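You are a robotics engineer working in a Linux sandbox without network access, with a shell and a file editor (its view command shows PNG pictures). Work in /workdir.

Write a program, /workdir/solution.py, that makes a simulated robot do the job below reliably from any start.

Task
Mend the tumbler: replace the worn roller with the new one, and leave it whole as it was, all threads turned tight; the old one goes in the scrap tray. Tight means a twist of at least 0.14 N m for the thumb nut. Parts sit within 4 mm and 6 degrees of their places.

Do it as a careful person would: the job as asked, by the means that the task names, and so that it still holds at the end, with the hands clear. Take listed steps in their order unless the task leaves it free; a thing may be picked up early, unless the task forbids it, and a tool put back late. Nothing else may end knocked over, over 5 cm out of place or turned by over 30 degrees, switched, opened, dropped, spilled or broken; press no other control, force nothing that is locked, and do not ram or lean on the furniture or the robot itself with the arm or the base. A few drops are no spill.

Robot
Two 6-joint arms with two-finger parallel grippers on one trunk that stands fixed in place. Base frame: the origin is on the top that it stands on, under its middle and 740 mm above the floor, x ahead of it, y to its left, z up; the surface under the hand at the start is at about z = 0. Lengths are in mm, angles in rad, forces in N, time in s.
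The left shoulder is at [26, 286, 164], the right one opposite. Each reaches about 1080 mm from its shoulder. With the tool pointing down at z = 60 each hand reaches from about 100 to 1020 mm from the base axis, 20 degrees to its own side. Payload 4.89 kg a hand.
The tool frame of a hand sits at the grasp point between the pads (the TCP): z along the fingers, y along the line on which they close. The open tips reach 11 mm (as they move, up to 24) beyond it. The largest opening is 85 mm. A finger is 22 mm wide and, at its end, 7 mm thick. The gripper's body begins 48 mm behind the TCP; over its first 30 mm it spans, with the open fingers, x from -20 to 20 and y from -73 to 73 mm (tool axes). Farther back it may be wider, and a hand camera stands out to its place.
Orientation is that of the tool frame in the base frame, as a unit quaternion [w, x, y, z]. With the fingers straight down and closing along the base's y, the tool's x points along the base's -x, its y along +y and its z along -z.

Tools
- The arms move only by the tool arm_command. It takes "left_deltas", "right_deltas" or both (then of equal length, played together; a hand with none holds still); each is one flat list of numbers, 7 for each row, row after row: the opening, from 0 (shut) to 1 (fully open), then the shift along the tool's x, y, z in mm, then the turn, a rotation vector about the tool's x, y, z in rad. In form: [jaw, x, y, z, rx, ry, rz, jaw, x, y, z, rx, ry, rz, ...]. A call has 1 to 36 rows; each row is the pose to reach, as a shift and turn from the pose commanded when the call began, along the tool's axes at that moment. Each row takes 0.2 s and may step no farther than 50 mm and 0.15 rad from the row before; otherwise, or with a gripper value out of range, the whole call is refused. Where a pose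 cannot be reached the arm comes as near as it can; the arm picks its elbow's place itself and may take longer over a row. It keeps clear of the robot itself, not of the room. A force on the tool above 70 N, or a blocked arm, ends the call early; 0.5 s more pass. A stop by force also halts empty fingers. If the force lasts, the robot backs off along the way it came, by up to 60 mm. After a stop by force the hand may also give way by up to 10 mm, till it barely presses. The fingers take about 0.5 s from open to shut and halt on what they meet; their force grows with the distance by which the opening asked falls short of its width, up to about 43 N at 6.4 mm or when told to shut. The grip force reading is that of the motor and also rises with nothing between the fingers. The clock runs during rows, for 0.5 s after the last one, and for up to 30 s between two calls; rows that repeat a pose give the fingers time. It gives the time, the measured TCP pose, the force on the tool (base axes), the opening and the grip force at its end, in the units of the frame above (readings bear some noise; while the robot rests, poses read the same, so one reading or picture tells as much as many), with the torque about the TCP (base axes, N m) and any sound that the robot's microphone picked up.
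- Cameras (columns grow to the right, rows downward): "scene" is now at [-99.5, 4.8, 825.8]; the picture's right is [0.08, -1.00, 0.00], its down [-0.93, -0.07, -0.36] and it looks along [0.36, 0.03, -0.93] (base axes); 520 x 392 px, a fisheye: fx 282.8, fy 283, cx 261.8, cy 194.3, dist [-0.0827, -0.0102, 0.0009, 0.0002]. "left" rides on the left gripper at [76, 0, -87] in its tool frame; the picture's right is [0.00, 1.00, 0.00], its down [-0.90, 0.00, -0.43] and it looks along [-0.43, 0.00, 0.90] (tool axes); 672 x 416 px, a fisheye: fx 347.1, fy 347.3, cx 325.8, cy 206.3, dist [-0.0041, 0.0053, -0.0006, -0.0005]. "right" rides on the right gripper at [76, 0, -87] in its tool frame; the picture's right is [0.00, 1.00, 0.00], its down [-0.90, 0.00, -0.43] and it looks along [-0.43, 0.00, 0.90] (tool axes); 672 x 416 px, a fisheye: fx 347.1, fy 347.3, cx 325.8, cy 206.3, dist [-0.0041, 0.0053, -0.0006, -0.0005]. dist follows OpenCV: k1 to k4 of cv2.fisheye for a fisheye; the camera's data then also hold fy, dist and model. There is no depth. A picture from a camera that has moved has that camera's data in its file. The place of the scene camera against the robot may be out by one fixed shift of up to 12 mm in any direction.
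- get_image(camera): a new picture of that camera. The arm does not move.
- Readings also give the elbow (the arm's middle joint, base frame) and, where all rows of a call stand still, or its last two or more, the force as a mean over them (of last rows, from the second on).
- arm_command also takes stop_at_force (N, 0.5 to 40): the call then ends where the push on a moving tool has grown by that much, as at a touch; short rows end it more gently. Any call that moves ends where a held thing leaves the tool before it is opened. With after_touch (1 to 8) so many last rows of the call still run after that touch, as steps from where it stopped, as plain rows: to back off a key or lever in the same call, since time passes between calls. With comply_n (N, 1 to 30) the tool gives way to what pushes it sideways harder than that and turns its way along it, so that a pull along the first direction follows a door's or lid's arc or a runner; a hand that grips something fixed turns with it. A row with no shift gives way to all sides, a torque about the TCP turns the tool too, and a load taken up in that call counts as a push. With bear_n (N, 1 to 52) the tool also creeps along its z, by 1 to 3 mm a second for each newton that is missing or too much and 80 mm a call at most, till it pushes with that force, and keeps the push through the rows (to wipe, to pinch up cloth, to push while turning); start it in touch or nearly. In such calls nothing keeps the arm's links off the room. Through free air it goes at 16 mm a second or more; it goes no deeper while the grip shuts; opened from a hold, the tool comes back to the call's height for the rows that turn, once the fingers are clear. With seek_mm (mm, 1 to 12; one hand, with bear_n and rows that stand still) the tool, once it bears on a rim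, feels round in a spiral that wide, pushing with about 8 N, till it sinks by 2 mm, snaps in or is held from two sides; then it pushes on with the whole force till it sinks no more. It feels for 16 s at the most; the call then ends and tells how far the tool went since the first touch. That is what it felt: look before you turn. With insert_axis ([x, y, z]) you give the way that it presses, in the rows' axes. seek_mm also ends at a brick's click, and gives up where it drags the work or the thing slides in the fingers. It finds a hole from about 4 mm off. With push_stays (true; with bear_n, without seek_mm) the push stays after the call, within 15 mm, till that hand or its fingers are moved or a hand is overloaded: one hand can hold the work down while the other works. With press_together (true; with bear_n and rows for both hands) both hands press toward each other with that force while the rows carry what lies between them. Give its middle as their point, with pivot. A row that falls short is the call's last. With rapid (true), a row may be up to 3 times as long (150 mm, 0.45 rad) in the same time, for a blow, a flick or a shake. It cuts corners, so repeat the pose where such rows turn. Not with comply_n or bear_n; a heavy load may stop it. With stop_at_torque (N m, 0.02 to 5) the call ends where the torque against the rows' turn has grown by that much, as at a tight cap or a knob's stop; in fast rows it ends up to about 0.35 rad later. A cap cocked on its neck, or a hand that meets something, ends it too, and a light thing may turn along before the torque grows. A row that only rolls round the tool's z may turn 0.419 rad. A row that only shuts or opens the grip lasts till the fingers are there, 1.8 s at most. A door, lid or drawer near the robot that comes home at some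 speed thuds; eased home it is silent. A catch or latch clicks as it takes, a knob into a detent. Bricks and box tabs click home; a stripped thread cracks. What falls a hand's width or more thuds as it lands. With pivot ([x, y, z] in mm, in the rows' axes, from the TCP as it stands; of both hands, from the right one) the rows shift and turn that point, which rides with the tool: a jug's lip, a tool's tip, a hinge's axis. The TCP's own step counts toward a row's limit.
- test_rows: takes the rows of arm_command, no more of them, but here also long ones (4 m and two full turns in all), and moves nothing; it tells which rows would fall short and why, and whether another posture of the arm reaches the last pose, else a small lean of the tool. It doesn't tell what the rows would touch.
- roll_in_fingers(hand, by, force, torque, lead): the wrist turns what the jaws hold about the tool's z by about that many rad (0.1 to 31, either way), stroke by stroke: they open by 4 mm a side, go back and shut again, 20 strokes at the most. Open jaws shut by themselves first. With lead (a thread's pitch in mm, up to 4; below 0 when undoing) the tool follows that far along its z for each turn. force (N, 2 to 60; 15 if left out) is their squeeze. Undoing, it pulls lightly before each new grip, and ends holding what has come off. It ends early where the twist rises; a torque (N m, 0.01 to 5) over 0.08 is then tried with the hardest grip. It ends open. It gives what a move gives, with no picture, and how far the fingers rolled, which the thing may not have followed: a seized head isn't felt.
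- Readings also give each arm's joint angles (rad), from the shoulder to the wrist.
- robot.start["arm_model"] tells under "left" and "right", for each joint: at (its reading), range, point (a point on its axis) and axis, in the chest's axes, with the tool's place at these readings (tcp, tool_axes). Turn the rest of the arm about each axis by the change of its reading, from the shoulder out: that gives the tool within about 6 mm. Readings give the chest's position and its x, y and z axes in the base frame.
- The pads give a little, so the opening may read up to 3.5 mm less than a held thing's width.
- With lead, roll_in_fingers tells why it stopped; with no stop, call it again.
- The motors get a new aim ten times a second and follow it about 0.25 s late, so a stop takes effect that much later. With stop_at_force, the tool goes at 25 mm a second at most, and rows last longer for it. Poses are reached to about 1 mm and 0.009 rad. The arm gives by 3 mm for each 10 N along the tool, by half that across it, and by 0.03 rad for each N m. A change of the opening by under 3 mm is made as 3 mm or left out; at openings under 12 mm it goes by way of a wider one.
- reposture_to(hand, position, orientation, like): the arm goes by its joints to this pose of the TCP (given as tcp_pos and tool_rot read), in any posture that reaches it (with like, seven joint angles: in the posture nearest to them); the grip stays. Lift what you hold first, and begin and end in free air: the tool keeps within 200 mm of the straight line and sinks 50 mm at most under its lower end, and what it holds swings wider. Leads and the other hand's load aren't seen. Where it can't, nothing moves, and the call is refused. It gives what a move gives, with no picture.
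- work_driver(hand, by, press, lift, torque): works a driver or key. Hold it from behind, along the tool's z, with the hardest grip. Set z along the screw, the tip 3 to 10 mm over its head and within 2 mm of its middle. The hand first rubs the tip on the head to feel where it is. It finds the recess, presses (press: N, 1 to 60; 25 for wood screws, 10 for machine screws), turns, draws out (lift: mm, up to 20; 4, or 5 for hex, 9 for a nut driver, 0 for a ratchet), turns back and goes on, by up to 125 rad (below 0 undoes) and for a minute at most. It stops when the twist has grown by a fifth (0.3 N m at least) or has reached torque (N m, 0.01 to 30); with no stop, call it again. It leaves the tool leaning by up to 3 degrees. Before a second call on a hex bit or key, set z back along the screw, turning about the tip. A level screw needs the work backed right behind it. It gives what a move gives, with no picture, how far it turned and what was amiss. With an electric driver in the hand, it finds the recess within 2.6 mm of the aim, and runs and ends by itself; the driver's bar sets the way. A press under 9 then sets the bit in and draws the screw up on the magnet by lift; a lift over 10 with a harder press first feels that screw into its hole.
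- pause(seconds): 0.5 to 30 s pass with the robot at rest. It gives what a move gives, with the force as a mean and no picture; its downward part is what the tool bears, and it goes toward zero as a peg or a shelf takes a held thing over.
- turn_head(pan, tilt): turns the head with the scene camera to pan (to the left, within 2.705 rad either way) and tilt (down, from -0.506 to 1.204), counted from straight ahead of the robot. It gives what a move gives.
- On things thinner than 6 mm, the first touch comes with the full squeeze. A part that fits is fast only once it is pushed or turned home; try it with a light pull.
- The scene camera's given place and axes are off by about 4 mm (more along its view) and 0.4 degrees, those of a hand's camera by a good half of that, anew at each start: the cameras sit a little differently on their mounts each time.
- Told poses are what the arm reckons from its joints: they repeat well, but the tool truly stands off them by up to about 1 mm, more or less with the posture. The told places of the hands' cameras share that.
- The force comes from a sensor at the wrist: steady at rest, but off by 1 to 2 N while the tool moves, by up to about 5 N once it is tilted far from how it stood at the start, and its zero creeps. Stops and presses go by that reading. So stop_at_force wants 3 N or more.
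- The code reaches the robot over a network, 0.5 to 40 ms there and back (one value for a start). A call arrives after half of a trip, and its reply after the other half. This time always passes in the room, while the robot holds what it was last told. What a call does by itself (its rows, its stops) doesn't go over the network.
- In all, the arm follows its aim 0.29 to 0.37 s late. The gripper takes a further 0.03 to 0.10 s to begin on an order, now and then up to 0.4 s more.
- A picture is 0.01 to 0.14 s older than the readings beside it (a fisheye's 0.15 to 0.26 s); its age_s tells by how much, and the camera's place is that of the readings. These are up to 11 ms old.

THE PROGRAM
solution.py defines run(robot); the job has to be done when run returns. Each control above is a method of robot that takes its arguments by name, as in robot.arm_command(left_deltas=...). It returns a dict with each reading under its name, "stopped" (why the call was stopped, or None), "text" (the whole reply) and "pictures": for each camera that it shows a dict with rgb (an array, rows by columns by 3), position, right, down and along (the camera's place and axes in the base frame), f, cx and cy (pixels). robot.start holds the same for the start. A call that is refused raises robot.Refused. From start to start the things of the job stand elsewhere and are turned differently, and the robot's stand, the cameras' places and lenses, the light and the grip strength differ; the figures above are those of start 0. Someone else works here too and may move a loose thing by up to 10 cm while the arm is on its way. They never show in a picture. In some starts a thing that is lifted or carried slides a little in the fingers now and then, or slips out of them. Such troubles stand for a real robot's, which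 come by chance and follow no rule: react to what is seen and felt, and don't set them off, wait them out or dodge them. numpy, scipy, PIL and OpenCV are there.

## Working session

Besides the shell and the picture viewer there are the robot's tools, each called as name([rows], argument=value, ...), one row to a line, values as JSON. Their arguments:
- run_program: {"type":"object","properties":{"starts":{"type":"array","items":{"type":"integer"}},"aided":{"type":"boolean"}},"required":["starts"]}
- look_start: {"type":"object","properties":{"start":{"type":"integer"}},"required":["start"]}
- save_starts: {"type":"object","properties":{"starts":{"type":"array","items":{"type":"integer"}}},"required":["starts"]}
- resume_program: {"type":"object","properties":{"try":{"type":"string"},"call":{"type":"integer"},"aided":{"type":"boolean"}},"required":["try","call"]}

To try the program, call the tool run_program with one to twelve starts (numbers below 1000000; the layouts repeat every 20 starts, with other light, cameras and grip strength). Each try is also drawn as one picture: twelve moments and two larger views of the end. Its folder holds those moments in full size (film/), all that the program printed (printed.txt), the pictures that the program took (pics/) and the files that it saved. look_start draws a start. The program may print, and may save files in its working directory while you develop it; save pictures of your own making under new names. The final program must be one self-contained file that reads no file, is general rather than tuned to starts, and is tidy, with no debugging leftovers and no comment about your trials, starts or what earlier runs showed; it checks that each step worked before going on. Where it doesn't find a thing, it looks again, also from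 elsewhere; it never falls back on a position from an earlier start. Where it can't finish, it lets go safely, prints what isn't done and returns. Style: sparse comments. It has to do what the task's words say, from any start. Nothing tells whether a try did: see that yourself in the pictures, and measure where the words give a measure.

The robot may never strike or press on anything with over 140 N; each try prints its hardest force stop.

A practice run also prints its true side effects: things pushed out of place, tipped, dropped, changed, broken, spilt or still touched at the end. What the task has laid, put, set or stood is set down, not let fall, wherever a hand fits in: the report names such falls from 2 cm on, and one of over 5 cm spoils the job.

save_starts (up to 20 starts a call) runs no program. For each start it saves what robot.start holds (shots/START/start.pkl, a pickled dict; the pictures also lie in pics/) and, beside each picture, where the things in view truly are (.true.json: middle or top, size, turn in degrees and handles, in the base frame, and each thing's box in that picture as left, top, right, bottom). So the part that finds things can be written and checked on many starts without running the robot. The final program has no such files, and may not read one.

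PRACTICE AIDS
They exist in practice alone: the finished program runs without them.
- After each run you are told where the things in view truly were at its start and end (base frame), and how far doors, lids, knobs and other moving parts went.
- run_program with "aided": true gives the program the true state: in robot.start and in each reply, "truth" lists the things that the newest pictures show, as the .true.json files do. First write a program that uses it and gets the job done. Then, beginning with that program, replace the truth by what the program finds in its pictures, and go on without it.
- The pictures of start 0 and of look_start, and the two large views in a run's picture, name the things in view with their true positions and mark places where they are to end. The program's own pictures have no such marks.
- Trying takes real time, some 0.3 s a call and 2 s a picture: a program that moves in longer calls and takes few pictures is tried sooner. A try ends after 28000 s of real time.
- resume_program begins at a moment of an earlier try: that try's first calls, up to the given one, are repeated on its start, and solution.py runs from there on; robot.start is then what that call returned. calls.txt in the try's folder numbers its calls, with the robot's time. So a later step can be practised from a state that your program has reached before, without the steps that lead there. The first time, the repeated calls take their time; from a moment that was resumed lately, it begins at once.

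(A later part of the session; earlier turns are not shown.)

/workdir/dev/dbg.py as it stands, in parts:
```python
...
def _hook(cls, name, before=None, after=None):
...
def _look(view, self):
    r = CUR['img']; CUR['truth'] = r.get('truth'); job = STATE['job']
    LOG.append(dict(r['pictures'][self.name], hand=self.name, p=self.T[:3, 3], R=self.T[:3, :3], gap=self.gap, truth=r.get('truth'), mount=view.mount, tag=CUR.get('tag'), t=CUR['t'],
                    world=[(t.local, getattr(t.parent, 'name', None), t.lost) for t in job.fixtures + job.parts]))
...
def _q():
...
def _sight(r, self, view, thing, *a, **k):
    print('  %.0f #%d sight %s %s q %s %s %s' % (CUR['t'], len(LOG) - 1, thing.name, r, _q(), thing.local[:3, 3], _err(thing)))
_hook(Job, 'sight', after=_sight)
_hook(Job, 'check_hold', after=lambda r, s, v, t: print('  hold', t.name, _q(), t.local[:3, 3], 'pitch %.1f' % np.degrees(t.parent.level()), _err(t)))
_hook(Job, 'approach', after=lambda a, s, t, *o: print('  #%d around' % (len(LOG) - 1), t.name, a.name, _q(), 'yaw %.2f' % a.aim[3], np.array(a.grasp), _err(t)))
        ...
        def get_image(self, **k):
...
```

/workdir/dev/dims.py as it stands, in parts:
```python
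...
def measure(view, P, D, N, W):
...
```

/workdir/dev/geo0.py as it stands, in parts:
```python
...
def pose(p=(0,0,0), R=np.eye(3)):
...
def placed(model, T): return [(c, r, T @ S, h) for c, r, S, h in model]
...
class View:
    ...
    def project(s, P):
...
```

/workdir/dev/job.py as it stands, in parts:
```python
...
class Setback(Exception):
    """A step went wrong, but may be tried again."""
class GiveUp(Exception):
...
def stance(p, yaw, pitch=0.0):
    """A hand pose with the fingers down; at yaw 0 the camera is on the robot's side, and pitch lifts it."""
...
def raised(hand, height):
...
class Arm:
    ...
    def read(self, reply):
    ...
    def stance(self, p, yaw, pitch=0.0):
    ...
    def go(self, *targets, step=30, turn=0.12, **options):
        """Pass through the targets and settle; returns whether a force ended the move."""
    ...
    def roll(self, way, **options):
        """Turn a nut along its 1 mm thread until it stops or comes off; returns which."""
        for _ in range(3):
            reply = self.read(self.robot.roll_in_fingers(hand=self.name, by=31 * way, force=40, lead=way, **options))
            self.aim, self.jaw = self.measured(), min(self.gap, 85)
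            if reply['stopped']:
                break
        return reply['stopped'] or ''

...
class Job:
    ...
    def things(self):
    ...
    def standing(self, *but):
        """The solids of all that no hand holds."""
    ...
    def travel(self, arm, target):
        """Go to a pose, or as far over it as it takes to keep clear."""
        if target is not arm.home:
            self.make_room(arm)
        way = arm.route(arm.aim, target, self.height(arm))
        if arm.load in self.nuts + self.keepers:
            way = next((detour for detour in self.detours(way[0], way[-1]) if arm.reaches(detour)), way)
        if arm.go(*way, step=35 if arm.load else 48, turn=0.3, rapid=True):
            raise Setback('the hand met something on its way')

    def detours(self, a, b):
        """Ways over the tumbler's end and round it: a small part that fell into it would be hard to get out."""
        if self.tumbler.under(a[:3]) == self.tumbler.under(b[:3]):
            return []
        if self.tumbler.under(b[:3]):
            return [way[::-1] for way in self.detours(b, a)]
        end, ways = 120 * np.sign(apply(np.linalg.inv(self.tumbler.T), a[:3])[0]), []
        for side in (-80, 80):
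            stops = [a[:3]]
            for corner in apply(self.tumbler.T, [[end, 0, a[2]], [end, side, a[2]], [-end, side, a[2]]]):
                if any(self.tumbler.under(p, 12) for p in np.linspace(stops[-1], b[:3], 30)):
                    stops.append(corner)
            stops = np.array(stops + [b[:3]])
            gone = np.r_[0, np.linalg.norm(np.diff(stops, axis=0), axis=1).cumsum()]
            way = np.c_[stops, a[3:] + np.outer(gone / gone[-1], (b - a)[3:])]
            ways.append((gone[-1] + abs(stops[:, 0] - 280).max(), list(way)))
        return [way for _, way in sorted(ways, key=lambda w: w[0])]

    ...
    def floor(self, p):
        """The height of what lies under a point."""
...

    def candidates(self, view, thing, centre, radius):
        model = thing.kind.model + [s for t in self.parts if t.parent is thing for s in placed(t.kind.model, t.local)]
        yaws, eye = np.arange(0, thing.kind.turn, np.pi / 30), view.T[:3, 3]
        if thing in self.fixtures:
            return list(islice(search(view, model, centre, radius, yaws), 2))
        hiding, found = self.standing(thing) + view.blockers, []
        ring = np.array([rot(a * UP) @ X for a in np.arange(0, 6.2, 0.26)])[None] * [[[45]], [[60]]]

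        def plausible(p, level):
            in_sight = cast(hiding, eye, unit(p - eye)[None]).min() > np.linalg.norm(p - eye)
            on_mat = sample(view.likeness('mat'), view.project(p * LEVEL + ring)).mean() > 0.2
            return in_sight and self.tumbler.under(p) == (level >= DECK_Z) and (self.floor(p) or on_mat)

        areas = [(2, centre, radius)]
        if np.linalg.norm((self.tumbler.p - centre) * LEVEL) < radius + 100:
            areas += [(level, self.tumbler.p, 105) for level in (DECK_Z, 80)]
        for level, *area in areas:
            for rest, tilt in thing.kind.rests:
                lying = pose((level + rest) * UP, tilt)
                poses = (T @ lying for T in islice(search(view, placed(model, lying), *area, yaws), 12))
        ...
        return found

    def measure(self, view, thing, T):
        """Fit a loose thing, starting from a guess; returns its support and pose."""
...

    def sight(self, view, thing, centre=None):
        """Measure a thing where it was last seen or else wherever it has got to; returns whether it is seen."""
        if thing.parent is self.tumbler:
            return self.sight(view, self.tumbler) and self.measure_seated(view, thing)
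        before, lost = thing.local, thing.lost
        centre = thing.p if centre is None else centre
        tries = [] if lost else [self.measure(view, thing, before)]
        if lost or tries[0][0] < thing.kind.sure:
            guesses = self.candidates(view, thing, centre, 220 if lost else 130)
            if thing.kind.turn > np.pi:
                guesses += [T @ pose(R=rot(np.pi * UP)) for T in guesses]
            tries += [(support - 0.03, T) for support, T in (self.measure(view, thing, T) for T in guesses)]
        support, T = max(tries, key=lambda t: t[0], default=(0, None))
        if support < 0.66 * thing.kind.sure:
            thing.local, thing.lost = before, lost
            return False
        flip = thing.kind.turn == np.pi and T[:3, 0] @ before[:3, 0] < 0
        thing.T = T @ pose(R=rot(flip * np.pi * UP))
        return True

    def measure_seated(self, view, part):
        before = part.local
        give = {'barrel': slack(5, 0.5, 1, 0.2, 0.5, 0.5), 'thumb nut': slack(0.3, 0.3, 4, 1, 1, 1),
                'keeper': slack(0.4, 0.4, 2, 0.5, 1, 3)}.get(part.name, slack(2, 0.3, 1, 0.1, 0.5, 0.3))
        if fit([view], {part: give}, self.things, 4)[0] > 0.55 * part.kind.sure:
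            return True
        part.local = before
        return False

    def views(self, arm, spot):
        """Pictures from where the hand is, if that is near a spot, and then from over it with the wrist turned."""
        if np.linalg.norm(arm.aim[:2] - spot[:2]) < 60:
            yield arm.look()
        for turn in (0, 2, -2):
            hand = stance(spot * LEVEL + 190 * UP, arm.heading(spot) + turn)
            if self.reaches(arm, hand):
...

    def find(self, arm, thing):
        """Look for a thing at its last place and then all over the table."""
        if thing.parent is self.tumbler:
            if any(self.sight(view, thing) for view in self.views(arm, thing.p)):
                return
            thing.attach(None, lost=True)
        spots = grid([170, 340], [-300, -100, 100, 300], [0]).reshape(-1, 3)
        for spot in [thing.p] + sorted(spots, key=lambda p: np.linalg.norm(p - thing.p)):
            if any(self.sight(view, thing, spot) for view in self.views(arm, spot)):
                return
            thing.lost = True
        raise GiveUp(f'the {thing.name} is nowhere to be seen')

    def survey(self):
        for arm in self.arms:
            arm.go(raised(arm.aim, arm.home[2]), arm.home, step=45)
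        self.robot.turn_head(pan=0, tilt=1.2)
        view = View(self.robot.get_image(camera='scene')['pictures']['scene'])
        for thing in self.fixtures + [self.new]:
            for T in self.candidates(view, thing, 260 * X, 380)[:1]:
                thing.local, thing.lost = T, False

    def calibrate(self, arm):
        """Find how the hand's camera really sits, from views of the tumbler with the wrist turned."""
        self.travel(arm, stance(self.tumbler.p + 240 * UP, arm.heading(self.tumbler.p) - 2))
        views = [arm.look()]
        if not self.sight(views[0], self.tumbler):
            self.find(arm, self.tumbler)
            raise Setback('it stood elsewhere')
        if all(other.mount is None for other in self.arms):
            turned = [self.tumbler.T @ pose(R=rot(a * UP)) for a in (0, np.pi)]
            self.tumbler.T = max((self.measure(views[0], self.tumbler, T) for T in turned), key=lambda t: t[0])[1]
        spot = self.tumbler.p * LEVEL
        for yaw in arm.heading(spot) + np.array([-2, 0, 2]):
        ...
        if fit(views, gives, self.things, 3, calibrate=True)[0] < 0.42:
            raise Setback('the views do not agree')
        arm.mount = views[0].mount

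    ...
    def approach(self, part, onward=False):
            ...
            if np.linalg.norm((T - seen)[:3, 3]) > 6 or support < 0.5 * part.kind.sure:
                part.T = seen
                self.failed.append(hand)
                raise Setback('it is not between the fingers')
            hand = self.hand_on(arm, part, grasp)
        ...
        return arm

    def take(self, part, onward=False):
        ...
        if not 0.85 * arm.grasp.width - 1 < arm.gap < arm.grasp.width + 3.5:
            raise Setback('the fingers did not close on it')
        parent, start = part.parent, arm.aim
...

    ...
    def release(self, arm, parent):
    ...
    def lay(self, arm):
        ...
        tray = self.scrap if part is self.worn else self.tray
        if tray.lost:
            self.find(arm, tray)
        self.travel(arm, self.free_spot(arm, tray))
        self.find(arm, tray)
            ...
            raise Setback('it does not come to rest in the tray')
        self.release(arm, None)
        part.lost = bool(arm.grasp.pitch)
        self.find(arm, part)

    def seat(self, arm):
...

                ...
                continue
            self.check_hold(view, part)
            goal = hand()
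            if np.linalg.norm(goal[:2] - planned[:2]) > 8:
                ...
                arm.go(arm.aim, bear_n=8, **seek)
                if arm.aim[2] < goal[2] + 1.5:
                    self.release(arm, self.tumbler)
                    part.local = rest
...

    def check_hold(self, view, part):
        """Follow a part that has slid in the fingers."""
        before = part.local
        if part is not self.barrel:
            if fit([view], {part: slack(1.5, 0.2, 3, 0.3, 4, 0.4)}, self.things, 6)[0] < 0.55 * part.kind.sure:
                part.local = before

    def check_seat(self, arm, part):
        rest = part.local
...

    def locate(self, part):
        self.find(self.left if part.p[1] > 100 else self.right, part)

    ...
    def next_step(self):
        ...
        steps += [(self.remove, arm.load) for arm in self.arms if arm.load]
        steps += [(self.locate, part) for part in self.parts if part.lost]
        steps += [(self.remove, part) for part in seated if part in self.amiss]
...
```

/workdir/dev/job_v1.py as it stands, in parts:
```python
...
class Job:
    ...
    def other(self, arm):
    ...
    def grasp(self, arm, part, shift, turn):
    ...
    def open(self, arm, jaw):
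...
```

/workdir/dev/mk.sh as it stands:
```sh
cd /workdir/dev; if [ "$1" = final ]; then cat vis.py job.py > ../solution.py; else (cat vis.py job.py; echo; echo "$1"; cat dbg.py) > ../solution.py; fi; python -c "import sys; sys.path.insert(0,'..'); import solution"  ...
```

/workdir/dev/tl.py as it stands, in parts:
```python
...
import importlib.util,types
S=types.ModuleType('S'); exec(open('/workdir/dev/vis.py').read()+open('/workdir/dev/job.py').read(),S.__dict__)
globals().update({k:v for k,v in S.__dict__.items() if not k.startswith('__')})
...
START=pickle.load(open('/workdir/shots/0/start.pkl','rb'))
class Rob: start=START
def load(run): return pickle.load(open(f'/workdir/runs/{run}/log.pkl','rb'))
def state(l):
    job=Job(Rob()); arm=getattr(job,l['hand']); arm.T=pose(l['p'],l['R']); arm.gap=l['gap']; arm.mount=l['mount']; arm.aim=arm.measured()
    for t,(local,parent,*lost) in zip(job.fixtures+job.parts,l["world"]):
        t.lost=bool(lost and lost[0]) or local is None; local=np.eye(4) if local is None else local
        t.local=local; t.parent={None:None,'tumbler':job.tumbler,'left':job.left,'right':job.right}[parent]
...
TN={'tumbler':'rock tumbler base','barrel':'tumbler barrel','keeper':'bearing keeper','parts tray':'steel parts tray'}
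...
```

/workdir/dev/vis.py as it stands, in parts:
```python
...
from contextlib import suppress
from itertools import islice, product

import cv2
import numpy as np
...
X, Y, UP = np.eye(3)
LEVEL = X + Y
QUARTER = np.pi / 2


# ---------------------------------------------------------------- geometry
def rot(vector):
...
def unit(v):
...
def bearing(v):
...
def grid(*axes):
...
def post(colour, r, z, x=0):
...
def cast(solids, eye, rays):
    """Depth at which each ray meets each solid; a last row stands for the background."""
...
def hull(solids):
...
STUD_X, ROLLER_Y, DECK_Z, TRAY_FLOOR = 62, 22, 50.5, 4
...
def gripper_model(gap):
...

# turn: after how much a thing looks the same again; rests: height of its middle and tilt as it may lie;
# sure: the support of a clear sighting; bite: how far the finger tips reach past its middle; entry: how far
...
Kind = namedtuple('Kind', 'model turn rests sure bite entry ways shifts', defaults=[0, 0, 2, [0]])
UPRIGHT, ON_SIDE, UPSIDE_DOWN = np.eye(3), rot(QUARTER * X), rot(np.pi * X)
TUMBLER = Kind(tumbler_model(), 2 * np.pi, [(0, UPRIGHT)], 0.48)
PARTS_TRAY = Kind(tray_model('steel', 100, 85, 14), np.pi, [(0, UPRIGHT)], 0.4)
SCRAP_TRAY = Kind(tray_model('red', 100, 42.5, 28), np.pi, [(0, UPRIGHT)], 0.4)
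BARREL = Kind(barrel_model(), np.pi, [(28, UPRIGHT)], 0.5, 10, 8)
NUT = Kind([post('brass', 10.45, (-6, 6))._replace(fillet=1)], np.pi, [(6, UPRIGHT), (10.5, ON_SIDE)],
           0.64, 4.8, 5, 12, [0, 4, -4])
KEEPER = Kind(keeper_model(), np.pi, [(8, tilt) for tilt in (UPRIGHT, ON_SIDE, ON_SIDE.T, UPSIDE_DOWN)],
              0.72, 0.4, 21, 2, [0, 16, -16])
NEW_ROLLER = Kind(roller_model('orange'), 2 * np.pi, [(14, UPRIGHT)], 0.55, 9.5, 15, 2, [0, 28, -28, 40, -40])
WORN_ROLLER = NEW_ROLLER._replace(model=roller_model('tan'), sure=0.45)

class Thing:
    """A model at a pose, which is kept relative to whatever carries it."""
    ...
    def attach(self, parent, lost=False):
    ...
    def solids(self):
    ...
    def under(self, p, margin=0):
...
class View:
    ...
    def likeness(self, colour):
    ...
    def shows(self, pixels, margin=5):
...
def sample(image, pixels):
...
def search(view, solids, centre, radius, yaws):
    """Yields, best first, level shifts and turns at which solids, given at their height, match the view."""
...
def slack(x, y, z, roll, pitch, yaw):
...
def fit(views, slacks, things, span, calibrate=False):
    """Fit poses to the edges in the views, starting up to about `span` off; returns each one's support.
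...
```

```bash
cd /workdir; ls -la runs/*/log.pkl 2>/dev/null | awk '{print $5,$9}' | tr '\n' ' '; ls runs/013_start19; cat runs/013_start19/calls.txt | awk '{print $NF}' | uniq -c | tail -6; du -sh /workdir
```

```text
25021182 runs/005_start0/log.pkl 25021249 runs/005_start1/log.pkl 25019923 runs/005_start12/log.pkl 25021225 runs/005_start17/log.pkl 25021355 runs/005_start3/log.pkl 25021145 runs/005_start6/log.pkl 24179307 runs/008_start22/log.pkl 27545712 runs/008_start23/log.pkl 22495913 runs/008_start27/log.pkl 25862231 runs/008_start29/log.pkl 24178789 runs/008_start31/log.pkl 5 runs/010_start0/log.pkl 5 runs/010_start1/log.pkl 5 runs/010_start7/log.pkl 18524110 runs/011_start1/log.pkl 28628510 runs/012_start7/log.pkl 7580142 runs/013_start19/log.pkl calls.txt
film.png
log.pkl
out.txt
printed.txt
solution.py
      1 test_rows
      1 arm_command
      1 get_image
      6 arm_command
     20 test_rows
      5 arm_command
444M	/workdir
```

View /workdir/runs/013_start19/film.png

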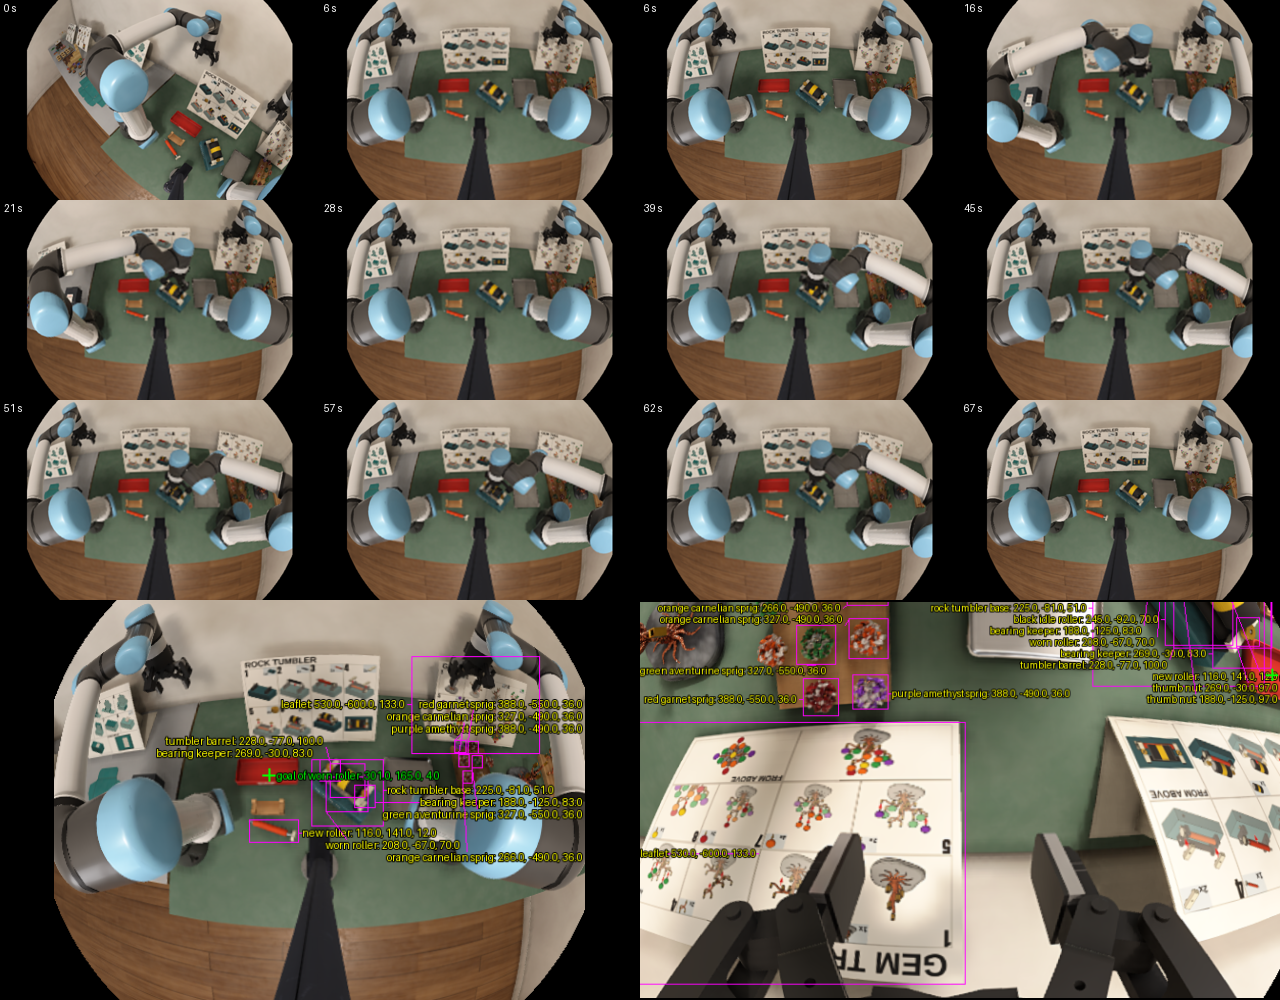

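```bash
cd /workdir/dev; python - <<'E'
from tl import *
L=load('013_start19'); job,arm,v=state(L[-1])
for t in job.fixtures+[job.new]: print(t.name,t.p,np.degrees(t.yaw),t.lost)
E
```

```text
tumbler [228.39 -77.71  -0.02] -130.62818852180388 False
parts tray [160. 364.   0.] 108.0 False
scrap tray [304. 172.   0.] 89.99999999999999 False
new roller [121.3  154.55  16.  ] -108.00000000000001 False
```

```bash
cd /workdir/dev; cat > t10.py <<'E'
from tl import *
import sys
from multiprocessing import Pool
TRAY={22:(301,-245),23:(351,-295),27:(351,-295),29:(351,-295),31:(301,-295),0:(351,-295),1:(351,-295),12:(301,-295),17:(351,-245),3:(351,-295),6:(351,-295),7:(351,-295),19:(251,-295)}
def one(run):
    L=load(run); out=[]
    tr={}
    for l in L:
        for x in l.get('truth') or []:
            if 'centre' in x and 'tray' in x['name']: tr[x['name']]=np.array(x['centre'])
    for i,l in list(enumerate(L))[::2]:
        if 'p' not in l or 'dist' not in l: continue
        job=Job(Rob()); v=View(l,l.get('mount',np.eye(4)),placed(gripper_model(l['gap']),pose(l['p'],l['R'])))
        for t in (job.tray,job.scrap):
            for off in (0,1):
                c=np.array(l['p'])*LEVEL+off*np.array([0,250 if t is job.tray else -250,0])
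                for T in job.candidates(v,t,c,220):
                    q,T=job.measure(v,t,T); t.lost=True
                    g=tr.get(TN.get(t.name,t.name))
                    if g is None: continue
                    vis=v.shows(v.project(hull(t.solids()))).mean()
                    out.append((t.name,run,i,q,np.linalg.norm((T[:3,3]-g)[:2]),vis,np.linalg.norm((T[:3,3]-l['p'])[:2])))
    return out
if __name__=='__main__':
    R=sum(Pool(2).map(one,['005_start0','005_start12','005_start17','005_start3','008_start22','008_start27','008_start31','011_start1','012_start7','013_start19']),[])
    pickle.dump(R,open('/tmp/t10.pkl','wb'))
    for n in ('parts tray','scrap tray'):
        A=np.array([r[3:] for r in R if r[0]==n])
        for lab,m in (('true near',(A[:,1]<8)&(A[:,3]<100)),('true far',(A[:,1]<8)&(A[:,3]>100)),('off',(A[:,1]>=8)&(A[:,1]<60)),('false',A[:,1]>=60)):
            print(n,lab,m.sum(),np.percentile(A[m,0],[0,5,50,90,99,100]) if m.any() else '')
E
time OMP_NUM_THREADS=1 python t10.py
```

```text
parts tray true near 18 [0.3  0.39 0.53 0.67 0.75 0.77]
parts tray true far 16 [0.21 0.23 0.48 0.61 0.65 0.65]
parts tray off 47 [0.08 0.1  0.32 0.47 0.57 0.58]
parts tray false 425 [0.   0.01 0.08 0.22 0.36 0.4 ]
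scrap tray true near 1 [0.71 0.71 0.71 0.71 0.71 0.71]
scrap tray true far 23 [0.15 0.22 0.49 0.65 0.69 0.69]
scrap tray off 40 [0.   0.01 0.27 0.46 0.55 0.57]
scrap tray false 454 [0.   0.01 0.07 0.16 0.34 0.5 ]
real	1m12.235s
user	2m4.021s
sys	0m0.583s
```

```bash
cd /workdir/dev; python - <<'E'
import pickle,numpy as np
R=pickle.load(open('/tmp/t10.pkl','rb'))
best={}
for r in R:
    k=r[:3]
    if k not in best or r[3]>best[k][3]: best[k]=r
for k,r in best.items():
    if r[4]>8 and r[3]>0.33: print(*k,'q %.2f err %.0f vis %.2f dist %.0f'%r[3:])
print(sum(r[4]<8 for r in best.values()),len(best))
E
```

```text
parts tray 005_start0 6 q 0.39 err 292 vis 1.00 dist 232
scrap tray 005_start0 6 q 0.34 err 16 vis 1.00 dist 222
parts tray 005_start0 8 q 0.48 err 33 vis 0.76 dist 42
parts tray 005_start0 10 q 0.58 err 11 vis 1.00 dist 189
scrap tray 005_start0 10 q 0.34 err 67 vis 1.00 dist 220
parts tray 005_start0 22 q 0.36 err 394 vis 1.00 dist 165
scrap tray 005_start12 2 q 0.41 err 62 vis 1.00 dist 227
parts tray 005_start12 8 q 0.46 err 34 vis 0.77 dist 46
scrap tray 005_start12 12 q 0.44 err 21 vis 0.72 dist 216
scrap tray 005_start12 16 q 0.36 err 20 vis 0.57 dist 214
parts tray 005_start12 18 q 0.40 err 324 vis 1.00 dist 100
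parts tray 005_start17 8 q 0.47 err 35 vis 0.80 dist 44
scrap tray 005_start17 10 q 0.37 err 56 vis 1.00 dist 218
parts tray 005_start17 18 q 0.34 err 291 vis 1.00 dist 99
parts tray 005_start17 26 q 0.38 err 372 vis 1.00 dist 219
parts tray 005_start3 4 q 0.33 err 12 vis 1.00 dist 228
parts tray 005_start3 8 q 0.39 err 38 vis 0.81 dist 43
scrap tray 005_start3 14 q 0.51 err 21 vis 1.00 dist 192
scrap tray 005_start3 22 q 0.49 err 14 vis 1.00 dist 195
scrap tray 005_start3 26 q 0.33 err 39 vis 1.00 dist 233
scrap tray 008_start22 10 q 0.39 err 49 vis 1.00 dist 227
parts tray 008_start22 18 q 0.34 err 281 vis 0.65 dist 159
scrap tray 008_start22 28 q 0.35 err 43 vis 1.00 dist 227
scrap tray 008_start27 20 q 0.33 err 98 vis 1.00 dist 186
parts tray 008_start31 14 q 0.36 err 23 vis 0.70 dist 218
parts tray 008_start31 16 q 0.43 err 14 vis 0.66 dist 229
parts tray 011_start1 2 q 0.38 err 15 vis 1.00 dist 217
scrap tray 011_start1 2 q 0.45 err 22 vis 0.67 dist 215
parts tray 011_start1 4 q 0.34 err 21 vis 1.00 dist 221
scrap tray 011_start1 8 q 0.34 err 29 vis 0.91 dist 201
parts tray 011_start1 10 q 0.47 err 35 vis 0.76 dist 52
parts tray 011_start1 12 q 0.38 err 23 vis 0.75 dist 54
parts tray 011_start1 20 q 0.35 err 62 vis 0.89 dist 47
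scrap tray 012_start7 2 q 0.51 err 23 vis 0.98 dist 232
scrap tray 012_start7 8 q 0.34 err 32 vis 1.00 dist 224
parts tray 012_start7 10 q 0.45 err 29 vis 0.78 dist 51
parts tray 012_start7 12 q 0.36 err 10 vis 0.66 dist 55
parts tray 012_start7 16 q 0.35 err 356 vis 0.86 dist 290
parts tray 012_start7 20 q 0.35 err 305 vis 1.00 dist 110
scrap tray 013_start19 0 q 0.37 err 24 vis 0.67 dist 223
parts tray 013_start19 2 q 0.56 err 10 vis 1.00 dist 218
50 260
```

```bash
cd /workdir/dev; cat > t11.py <<'E'
from tl import *
from multiprocessing import Pool
def one(a):
    run,i=a; l=load(run)[i]; out=[]
    job,arm,v=state(l)
    for name,kind in (('thumb nut',NUT),('keeper',KEEPER),('barrel',BARREL),('worn roller',WORN_ROLLER),('new roller',NEW_ROLLER)):
        t=Thing(name,kind); job.parts.append(t); best=(0,np.zeros(3),0)
        for T in job.candidates(v,t,l['p']*LEVEL,220):
            q,T=job.measure(v,t,T); t.lost=True
            if q>best[0]: best=(q,T[:3,3],t.upright)
        job.parts.pop(); out.append((name,run,i,*best))
    return out
if __name__=='__main__':
    A=[('012_start7',i) for i in range(8,33,1)]+[('011_start1',i) for i in range(8,15)]
    R=sum(Pool(2).map(one,A),[])
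    for n in ('thumb nut','keeper','barrel','worn roller','new roller'):
        r=sorted([x for x in R if x[0]==n],key=lambda x:-x[3])
        print(n,'median %.2f'%r[len(r)//2][3],[(x[1][-1],x[2],round(float(x[3]),2),x[4].astype(int).tolist(),bool(x[5])) for x in r[:4]])
E
time OMP_NUM_THREADS=1 python t11.py
```

```text
thumb nut median 0.24 [('7', 12, 0.52, [480, -244, 10], False), ('1', 11, 0.44, [405, -326, 14], False), ('1', 14, 0.43, [347, -152, 90], False), ('1', 8, 0.39, [228, 131, 6], True)]
keeper median 0.26 [('7', 12, 0.65, [523, -69, 12], False), ('1', 9, 0.59, [528, -175, 8], False), ('7', 24, 0.56, [390, 124, 11], False), ('7', 25, 0.51, [565, 93, 8], False)]
barrel median 0.13 [('7', 8, 0.27, [271, -61, 109], True), ('7', 16, 0.26, [337, -348, 27], True), ('1', 12, 0.18, [364, -111, 105], True), ('7', 9, 0.18, [422, -346, 32], True)]
worn roller median 0.19 [('7', 17, 0.39, [213, -30, 82], True), ('1', 14, 0.37, [313, -56, 78], True), ('1', 12, 0.35, [314, -55, 94], True), ('1', 11, 0.32, [310, -54, 91], True)]
new roller median 0.11 [('1', 10, 0.29, [366, -142, 96], True), ('1', 9, 0.27, [387, -47, 93], True), ('7', 24, 0.26, [268, 239, 13], True), ('7', 25, 0.24, [270, 235, 18], True)]
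real	3m20.524s
user	6m23.035s
sys	0m0.458s
```

```bash
cd /workdir/dev; python - <<'E'
s=open('job.py').read()
def rep(a,b):
    global s
    assert s.count(a)==1,(s.count(a),a)
    s=s.replace(a,b)
rep("""        for _ in range(3):
            reply = self.read(self.robot.roll""","""        for _ in range(6):
            reply = self.read(self.robot.roll""")
a=s.index("    def candidates("); b=s.index("    def measure(")
s=s[:a]+'''    def plausible(self, view, thing, T):
        """Whether the view could show a thing here; a small one off the fixtures must have the mat round it."""
        eye, p, angles = view.T[:3, 3], T[:3, 3], np.linspace(0, 2 * np.pi, 30)
        ring = np.c_[np.cos(angles) * (thing.kind.model[0].half[0] + 18), np.sin(angles) * 28, 0 * angles]
        points = np.r_[[p], ring @ rot(bearing(T[:3, 0]) * UP).T + p * LEVEL]
        depths = cast(self.standing(thing) + view.blockers, eye, unit(points - eye)).min(0)
        free = depths > np.linalg.norm(points - eye, axis=1)
        if self.floor(p) or thing.kind not in (NUT, KEEPER):
            return free[0]
        mat = sample(view.likeness('mat'), view.project(points[None]))[0]
        return free[0] and (mat[free] > 0.25).mean() > 0.6

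    def candidates(self, view, thing, centre, radius):
        model = thing.kind.model + [s for t in self.parts if t.parent is thing for s in placed(t.kind.model, t.local)]
        yaws, found = np.arange(0, thing.kind.turn, np.pi / 30), []
        areas = [(0 if thing in self.fixtures else 2, centre, radius)]
        if thing in self.parts and not self.tumbler.lost and self.tumbler.under(centre, radius):
            areas += [(level, self.tumbler.p, 105) for level in (DECK_Z, 80)]
        for level, *area in areas:
            for rest, tilt in thing.kind.rests:
                lying = pose((level + rest) * UP, tilt)
                poses = (T @ lying for T in islice(search(view, placed(model, lying), *area, yaws), 12))
                poses = (T for T in poses if thing is self.tumbler or self.tumbler.under(T[:3, 3]) == (level > 2))
                found += islice((T for T in poses if self.plausible(view, thing, T)), 2)
        return found

'''+s[b:]
a=s.index("    def sight("); b=s.index("    def views(")
s=s[:a]+'''    def sight(self, view, thing, centre=None):
        """Measure a thing where it was last seen or else wherever it has got to; returns the support, if any."""
        if thing.parent is self.tumbler:
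            return self.sight(view, self.tumbler) and self.measure_seated(view, thing)
        before, lost = thing.local, thing.lost
        centre = thing.p if centre is None else centre
        support, T = (0, None) if lost else self.measure(view, thing, before)
        if support < thing.kind.sure:
            guesses = self.candidates(view, thing, centre, 220 if lost else 130)
            if thing.kind.turn > np.pi:
                guesses += [guess @ pose(R=rot(np.pi * UP)) for guess in guesses]
            rival = max((self.measure(view, thing, guess) for guess in guesses), key=first, default=(0, None))
            if rival[0] > 1.15 * support:
                support, T = rival
        if support < 0.66 * thing.kind.sure:
            thing.local, thing.lost = before, lost
            return 0
        flip = thing.kind.turn == np.pi and T[:3, 0] @ before[:3, 0] < 0
        thing.T = T @ pose(R=rot(flip * np.pi * UP))
        return support

    def measure_seated(self, view, part):
        give = {'barrel': slack(5, 0.5, 1, 0.2, 0.5, 0.5), 'thumb nut': slack(0.3, 0.3, 4, 1, 1, 1),
                'keeper': slack(0.4, 0.4, 2, 0.5, 1, 3)}.get(part.name, slack(2, 0.3, 1, 0.1, 0.5, 0.3))
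        return self.refine(view, part, give, 4)

    def refine(self, view, part, give, span):
        before = part.local
        support, = fit([view], {part: give}, self.things, span)
        if support > 0.55 * part.kind.sure:
            return support
        part.local = before
        return 0

'''+s[b:]
a=s.index("    def find("); b=s.index("    def calibrate(")
s=s[:a]+'''    def find(self, arm, thing):
        """Look for a thing at its last place and then all over the table, till it is clearly seen."""
        if not thing.lost and any(self.sight(view, thing) for view in self.views(arm, thing.p)):
            return
        thing.attach(None, lost=True)
        spots, sightings = grid([170, 340], [-300, -100, 100, 300], [0]).reshape(-1, 3), []
        for spot in [thing.p] + sorted(spots, key=lambda p: np.linalg.norm(p - thing.p)):
            for view in self.views(arm, spot):
                sightings.append((self.sight(view, thing, spot), thing.T))
                thing.lost = True
                if sightings[-1][0] > thing.kind.sure:
                    break
            support, T = max(sightings, key=first, default=(0, None))
            if support > 0.85 * thing.kind.sure:
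                break
        if not support:
            raise GiveUp(f'the {thing.name} is nowhere to be seen')
        thing.T, thing.lost = T, False

    def survey(self):
        """Take hints from the head's camera where to look for things."""
        for arm in self.arms:
            arm.go(raised(arm.aim, arm.home[2]), arm.home, step=45)
        self.robot.turn_head(pan=0, tilt=1.2)
        shoulders = [s for arm in self.arms for s in placed([post('hand', 150, (-1, 200))], pose(arm.base))]
        view = View(self.robot.get_image(camera='scene')['pictures']['scene'], blockers=shoulders)
        for thing in self.fixtures + [self.new]:
            thing.local = next(iter(self.candidates(view, thing, thing.p, 380)), thing.local)

'''+s[b:]
rep("""        if all(other.mount is None for other in self.arms):
            turned = [self.tumbler.T @ pose(R=rot(a * UP)) for a in (0, np.pi)]
            self.tumbler.T = max((self.measure(views[0], self.tumbler, T) for T in turned), key=lambda t: t[0])[1]
""","")
rep("key=lambda w: w[0])]","key=first)]")
rep("""            raise Setback('the views do not agree')""","""            self.tumbler.lost = True
            raise Setback('the views do not agree')""")
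rep("""                part.T = seen
                self.failed.append(hand)
""","""                part.T, part.lost = seen, True
                self.failed.append(hand)
""")
rep("""            raise Setback('the fingers did not close on it')""","""            part.lost = part.parent is None
            raise Setback('the fingers did not close on it')""")
rep("""            self.check_hold(view, part)
""","""            if part is not self.barrel:
                self.refine(view, part, slack(1.5, 0.2, 3, 0.3, 4, 0.4), 6)
""")
a=s.index("    def check_hold("); b=s.index("    def check_seat(")
s=s[:a]+s[b:]
rep("""                if arm.aim[2] < goal[2] + 1.5:
                    self.release""","""                if arm.aim[2] < goal[2] + (1.5 if part.kind in (NUT, KEEPER) else 5):
                    arm.go(stance(arm.aim[:3], *goal[3:]))
                    self.release""")
rep("""        self.release(arm, None)
        part.lost = bool(arm.grasp.pitch)
""","""        self.release(arm, None)
        part.lost = not part.upright or bool(arm.grasp.pitch)
""")
rep("for part in self.parts if part.lost]","for thing in self.fixtures + self.parts if thing.lost]")
rep("[(self.locate, part) for","[(self.locate, thing) for")
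rep("""    def locate(self, part):
        self.find(self.left if part.p[1] > 100 else self.right, part)""","""    def locate(self, thing):
        self.find(self.left if thing.p[1] > 0 else self.right, thing)""")
rep("""        if tray.lost:
            self.find(arm, tray)
""","")
rep("if arm.load in self.nuts + self.keepers:","if arm.load and arm.load.kind in (NUT, KEEPER):")
open('job.py','w').write(s)

s=open('vis.py').read()
rep("""from itertools import islice, product
""","""from itertools import islice, product
from operator import itemgetter
""")
rep("""QUARTER = np.pi / 2
""","""QUARTER = np.pi / 2
first = itemgetter(0)
""")
a=s.index("# turn: after how much"); b=s.index("UPRIGHT, ON_SIDE, UPSIDE_DOWN =")
s=s[:a]+'''@dataclass(eq=False)
class Kind:
    model: list
    turn: float  # after which it looks the same again
    rests: list  # height of its middle and tilt, for each way it may lie
    sure: float  # support of a clear sighting
    bite: float = 0  # how far the finger tips reach past its middle
    entry: float = 0  # how far above its seat it first meets the tumbler
    ways: int = 2  # from how many sides it can be gripped
    shifts: tuple = (0,)  # and how far from its middle


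'''+s[b:]
rep("from itertools","from dataclasses import dataclass, replace\nfrom itertools")
rep("NEW_ROLLER._replace(model","replace(NEW_ROLLER, model")
rep("12, [0, 4, -4])","12, (0, 4, -4))"); rep("0.72, 0.4, 21, 2, [0, 16, -16])","0.66, 0.4, 21, 2, (0, 16, -16))"); rep("[0, 28, -28, 40, -40])","(0, 28, -28, 40, -40))")
rep("(0, UPRIGHT)], 0.4)\nSCRAP","(0, UPRIGHT)], 0.48)\nSCRAP"); rep("(0, UPRIGHT)], 0.4)\nBARREL","(0, UPRIGHT)], 0.5)\nBARREL")
open('vis.py','w').write(s)

s=open('dbg.py').read()
rep("""_hook(Job, 'check_hold', after=lambda r, s, v, t: print(""","""_hook(Job, 'refine', after=lambda r, s, v, t, *a: t.parent in s.arms and print(""")
rep("LOG.append(dict(r['pictures'][self.name], hand","LOG.append(dict(r['pictures'][self.name], rgb=cv2.imencode('.webp', r['pictures'][self.name]['rgb'], [cv2.IMWRITE_WEBP_QUALITY, 97])[1], hand")
rep("thing.name, r, _q()","thing.name, bool(r), _q()")
open('dbg.py','w').write(s)
s=open('tl.py').read()
rep("def load(run): return pickle.load(open(f'/workdir/runs/{run}/log.pkl','rb'))","""def load(run):
    L=pickle.load(open(f'/workdir/runs/{run}/log.pkl','rb'))
    for l in L:
        if l['rgb'].ndim<3: l['rgb']=cv2.imdecode(l['rgb'],1)
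    return L""")
rep("S=types.ModuleType('S');","S=sys.modules['S']=types.ModuleType('S');")
open('tl.py','w').write(s)
E
sh mk.sh; cat > t12.py <<'E'
from tl import *
import glob
from multiprocessing import Pool
print(cv2.imencode('.webp',START['pictures']['scene']['rgb'],[cv2.IMWRITE_WEBP_QUALITY,97])[1].shape)
from t11 import one
if __name__=='__main__':
    for r in sum(Pool(2).map(one,[('012_start7',12),('011_start1',9),('012_start7',24),('012_start7',25)]),[]):
        if r[3]>.3: print(r)
E
OMP_NUM_THREADS=1 python t12.py
```

```text
1189 ../solution.py
(67874,)
('keeper', '012_start7', 12, np.float64(0.6479786281709561), array([523.18, -69.98,  12.22]), np.False_)
('keeper', '011_start1', 9, np.float64(0.5872781095818431), array([ 528.19, -175.61,    8.  ]), np.False_)
('keeper', '012_start7', 24, np.float64(0.6130405275774508), array([391.3 , 124.99,  12.  ]), np.False_)
('keeper', '012_start7', 25, np.float64(0.48750555575201965), array([566.62,  93.33,   8.  ]), np.True_)
```

```bash
cd /workdir; ls; ls dev; wc -l dev/vis.py dev/job.py dev/dbg.py; cat dev/mk.sh; ls runs | tail -30
```

```text
dev
pics
runs
shots
solution.py
start0
arm0.py
base.py
col.pkl
col.py
col2.py
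col3.py
dbg.py
dims.py
dims2.pkl
dims2.py
ex1.py
ex2.py
ex3.py
ex4.py
ex5.py
ex6.py
ex7.py
geo0.py
job.py
job_v1.py
mk.sh
mont.py
mounts.pkl
short.sh
t1.py
t10.py
t11.py
t12.py
t2.py
t3.py
t4.py
t5.py
t6.py
t7.py
t8.py
t9.py
tl.py
tv.py
v1.py
v2.py
vis.py
vis_v1.py
  447 dev/vis.py
  656 dev/job.py
   84 dev/dbg.py
 1187 total
cd /workdir/dev; if [ "$1" = final ]; then cat vis.py job.py > ../solution.py; else (cat vis.py job.py; echo; echo "$1"; cat dbg.py) > ../solution.py; fi; python -c "import sys; sys.path.insert(0,'..'); import solution" && wc -l ../solution.py; awk 'length>120{print FILENAME": "FNR" long"}' vis.py job.py
005_start17
005_start3
005_start6
006_start13
006_start14
006_start15
006_start2
006_start4
006_start5
006_start8
006_start9
007_start5
008_start22
008_start23
008_start27
008_start29
008_start31
009_start0
009_start1
010_start0
010_start1
010_start7
011_start1
012_start0
012_start1
012_start7
013_start0
013_start19
013_start2
013_start7
```

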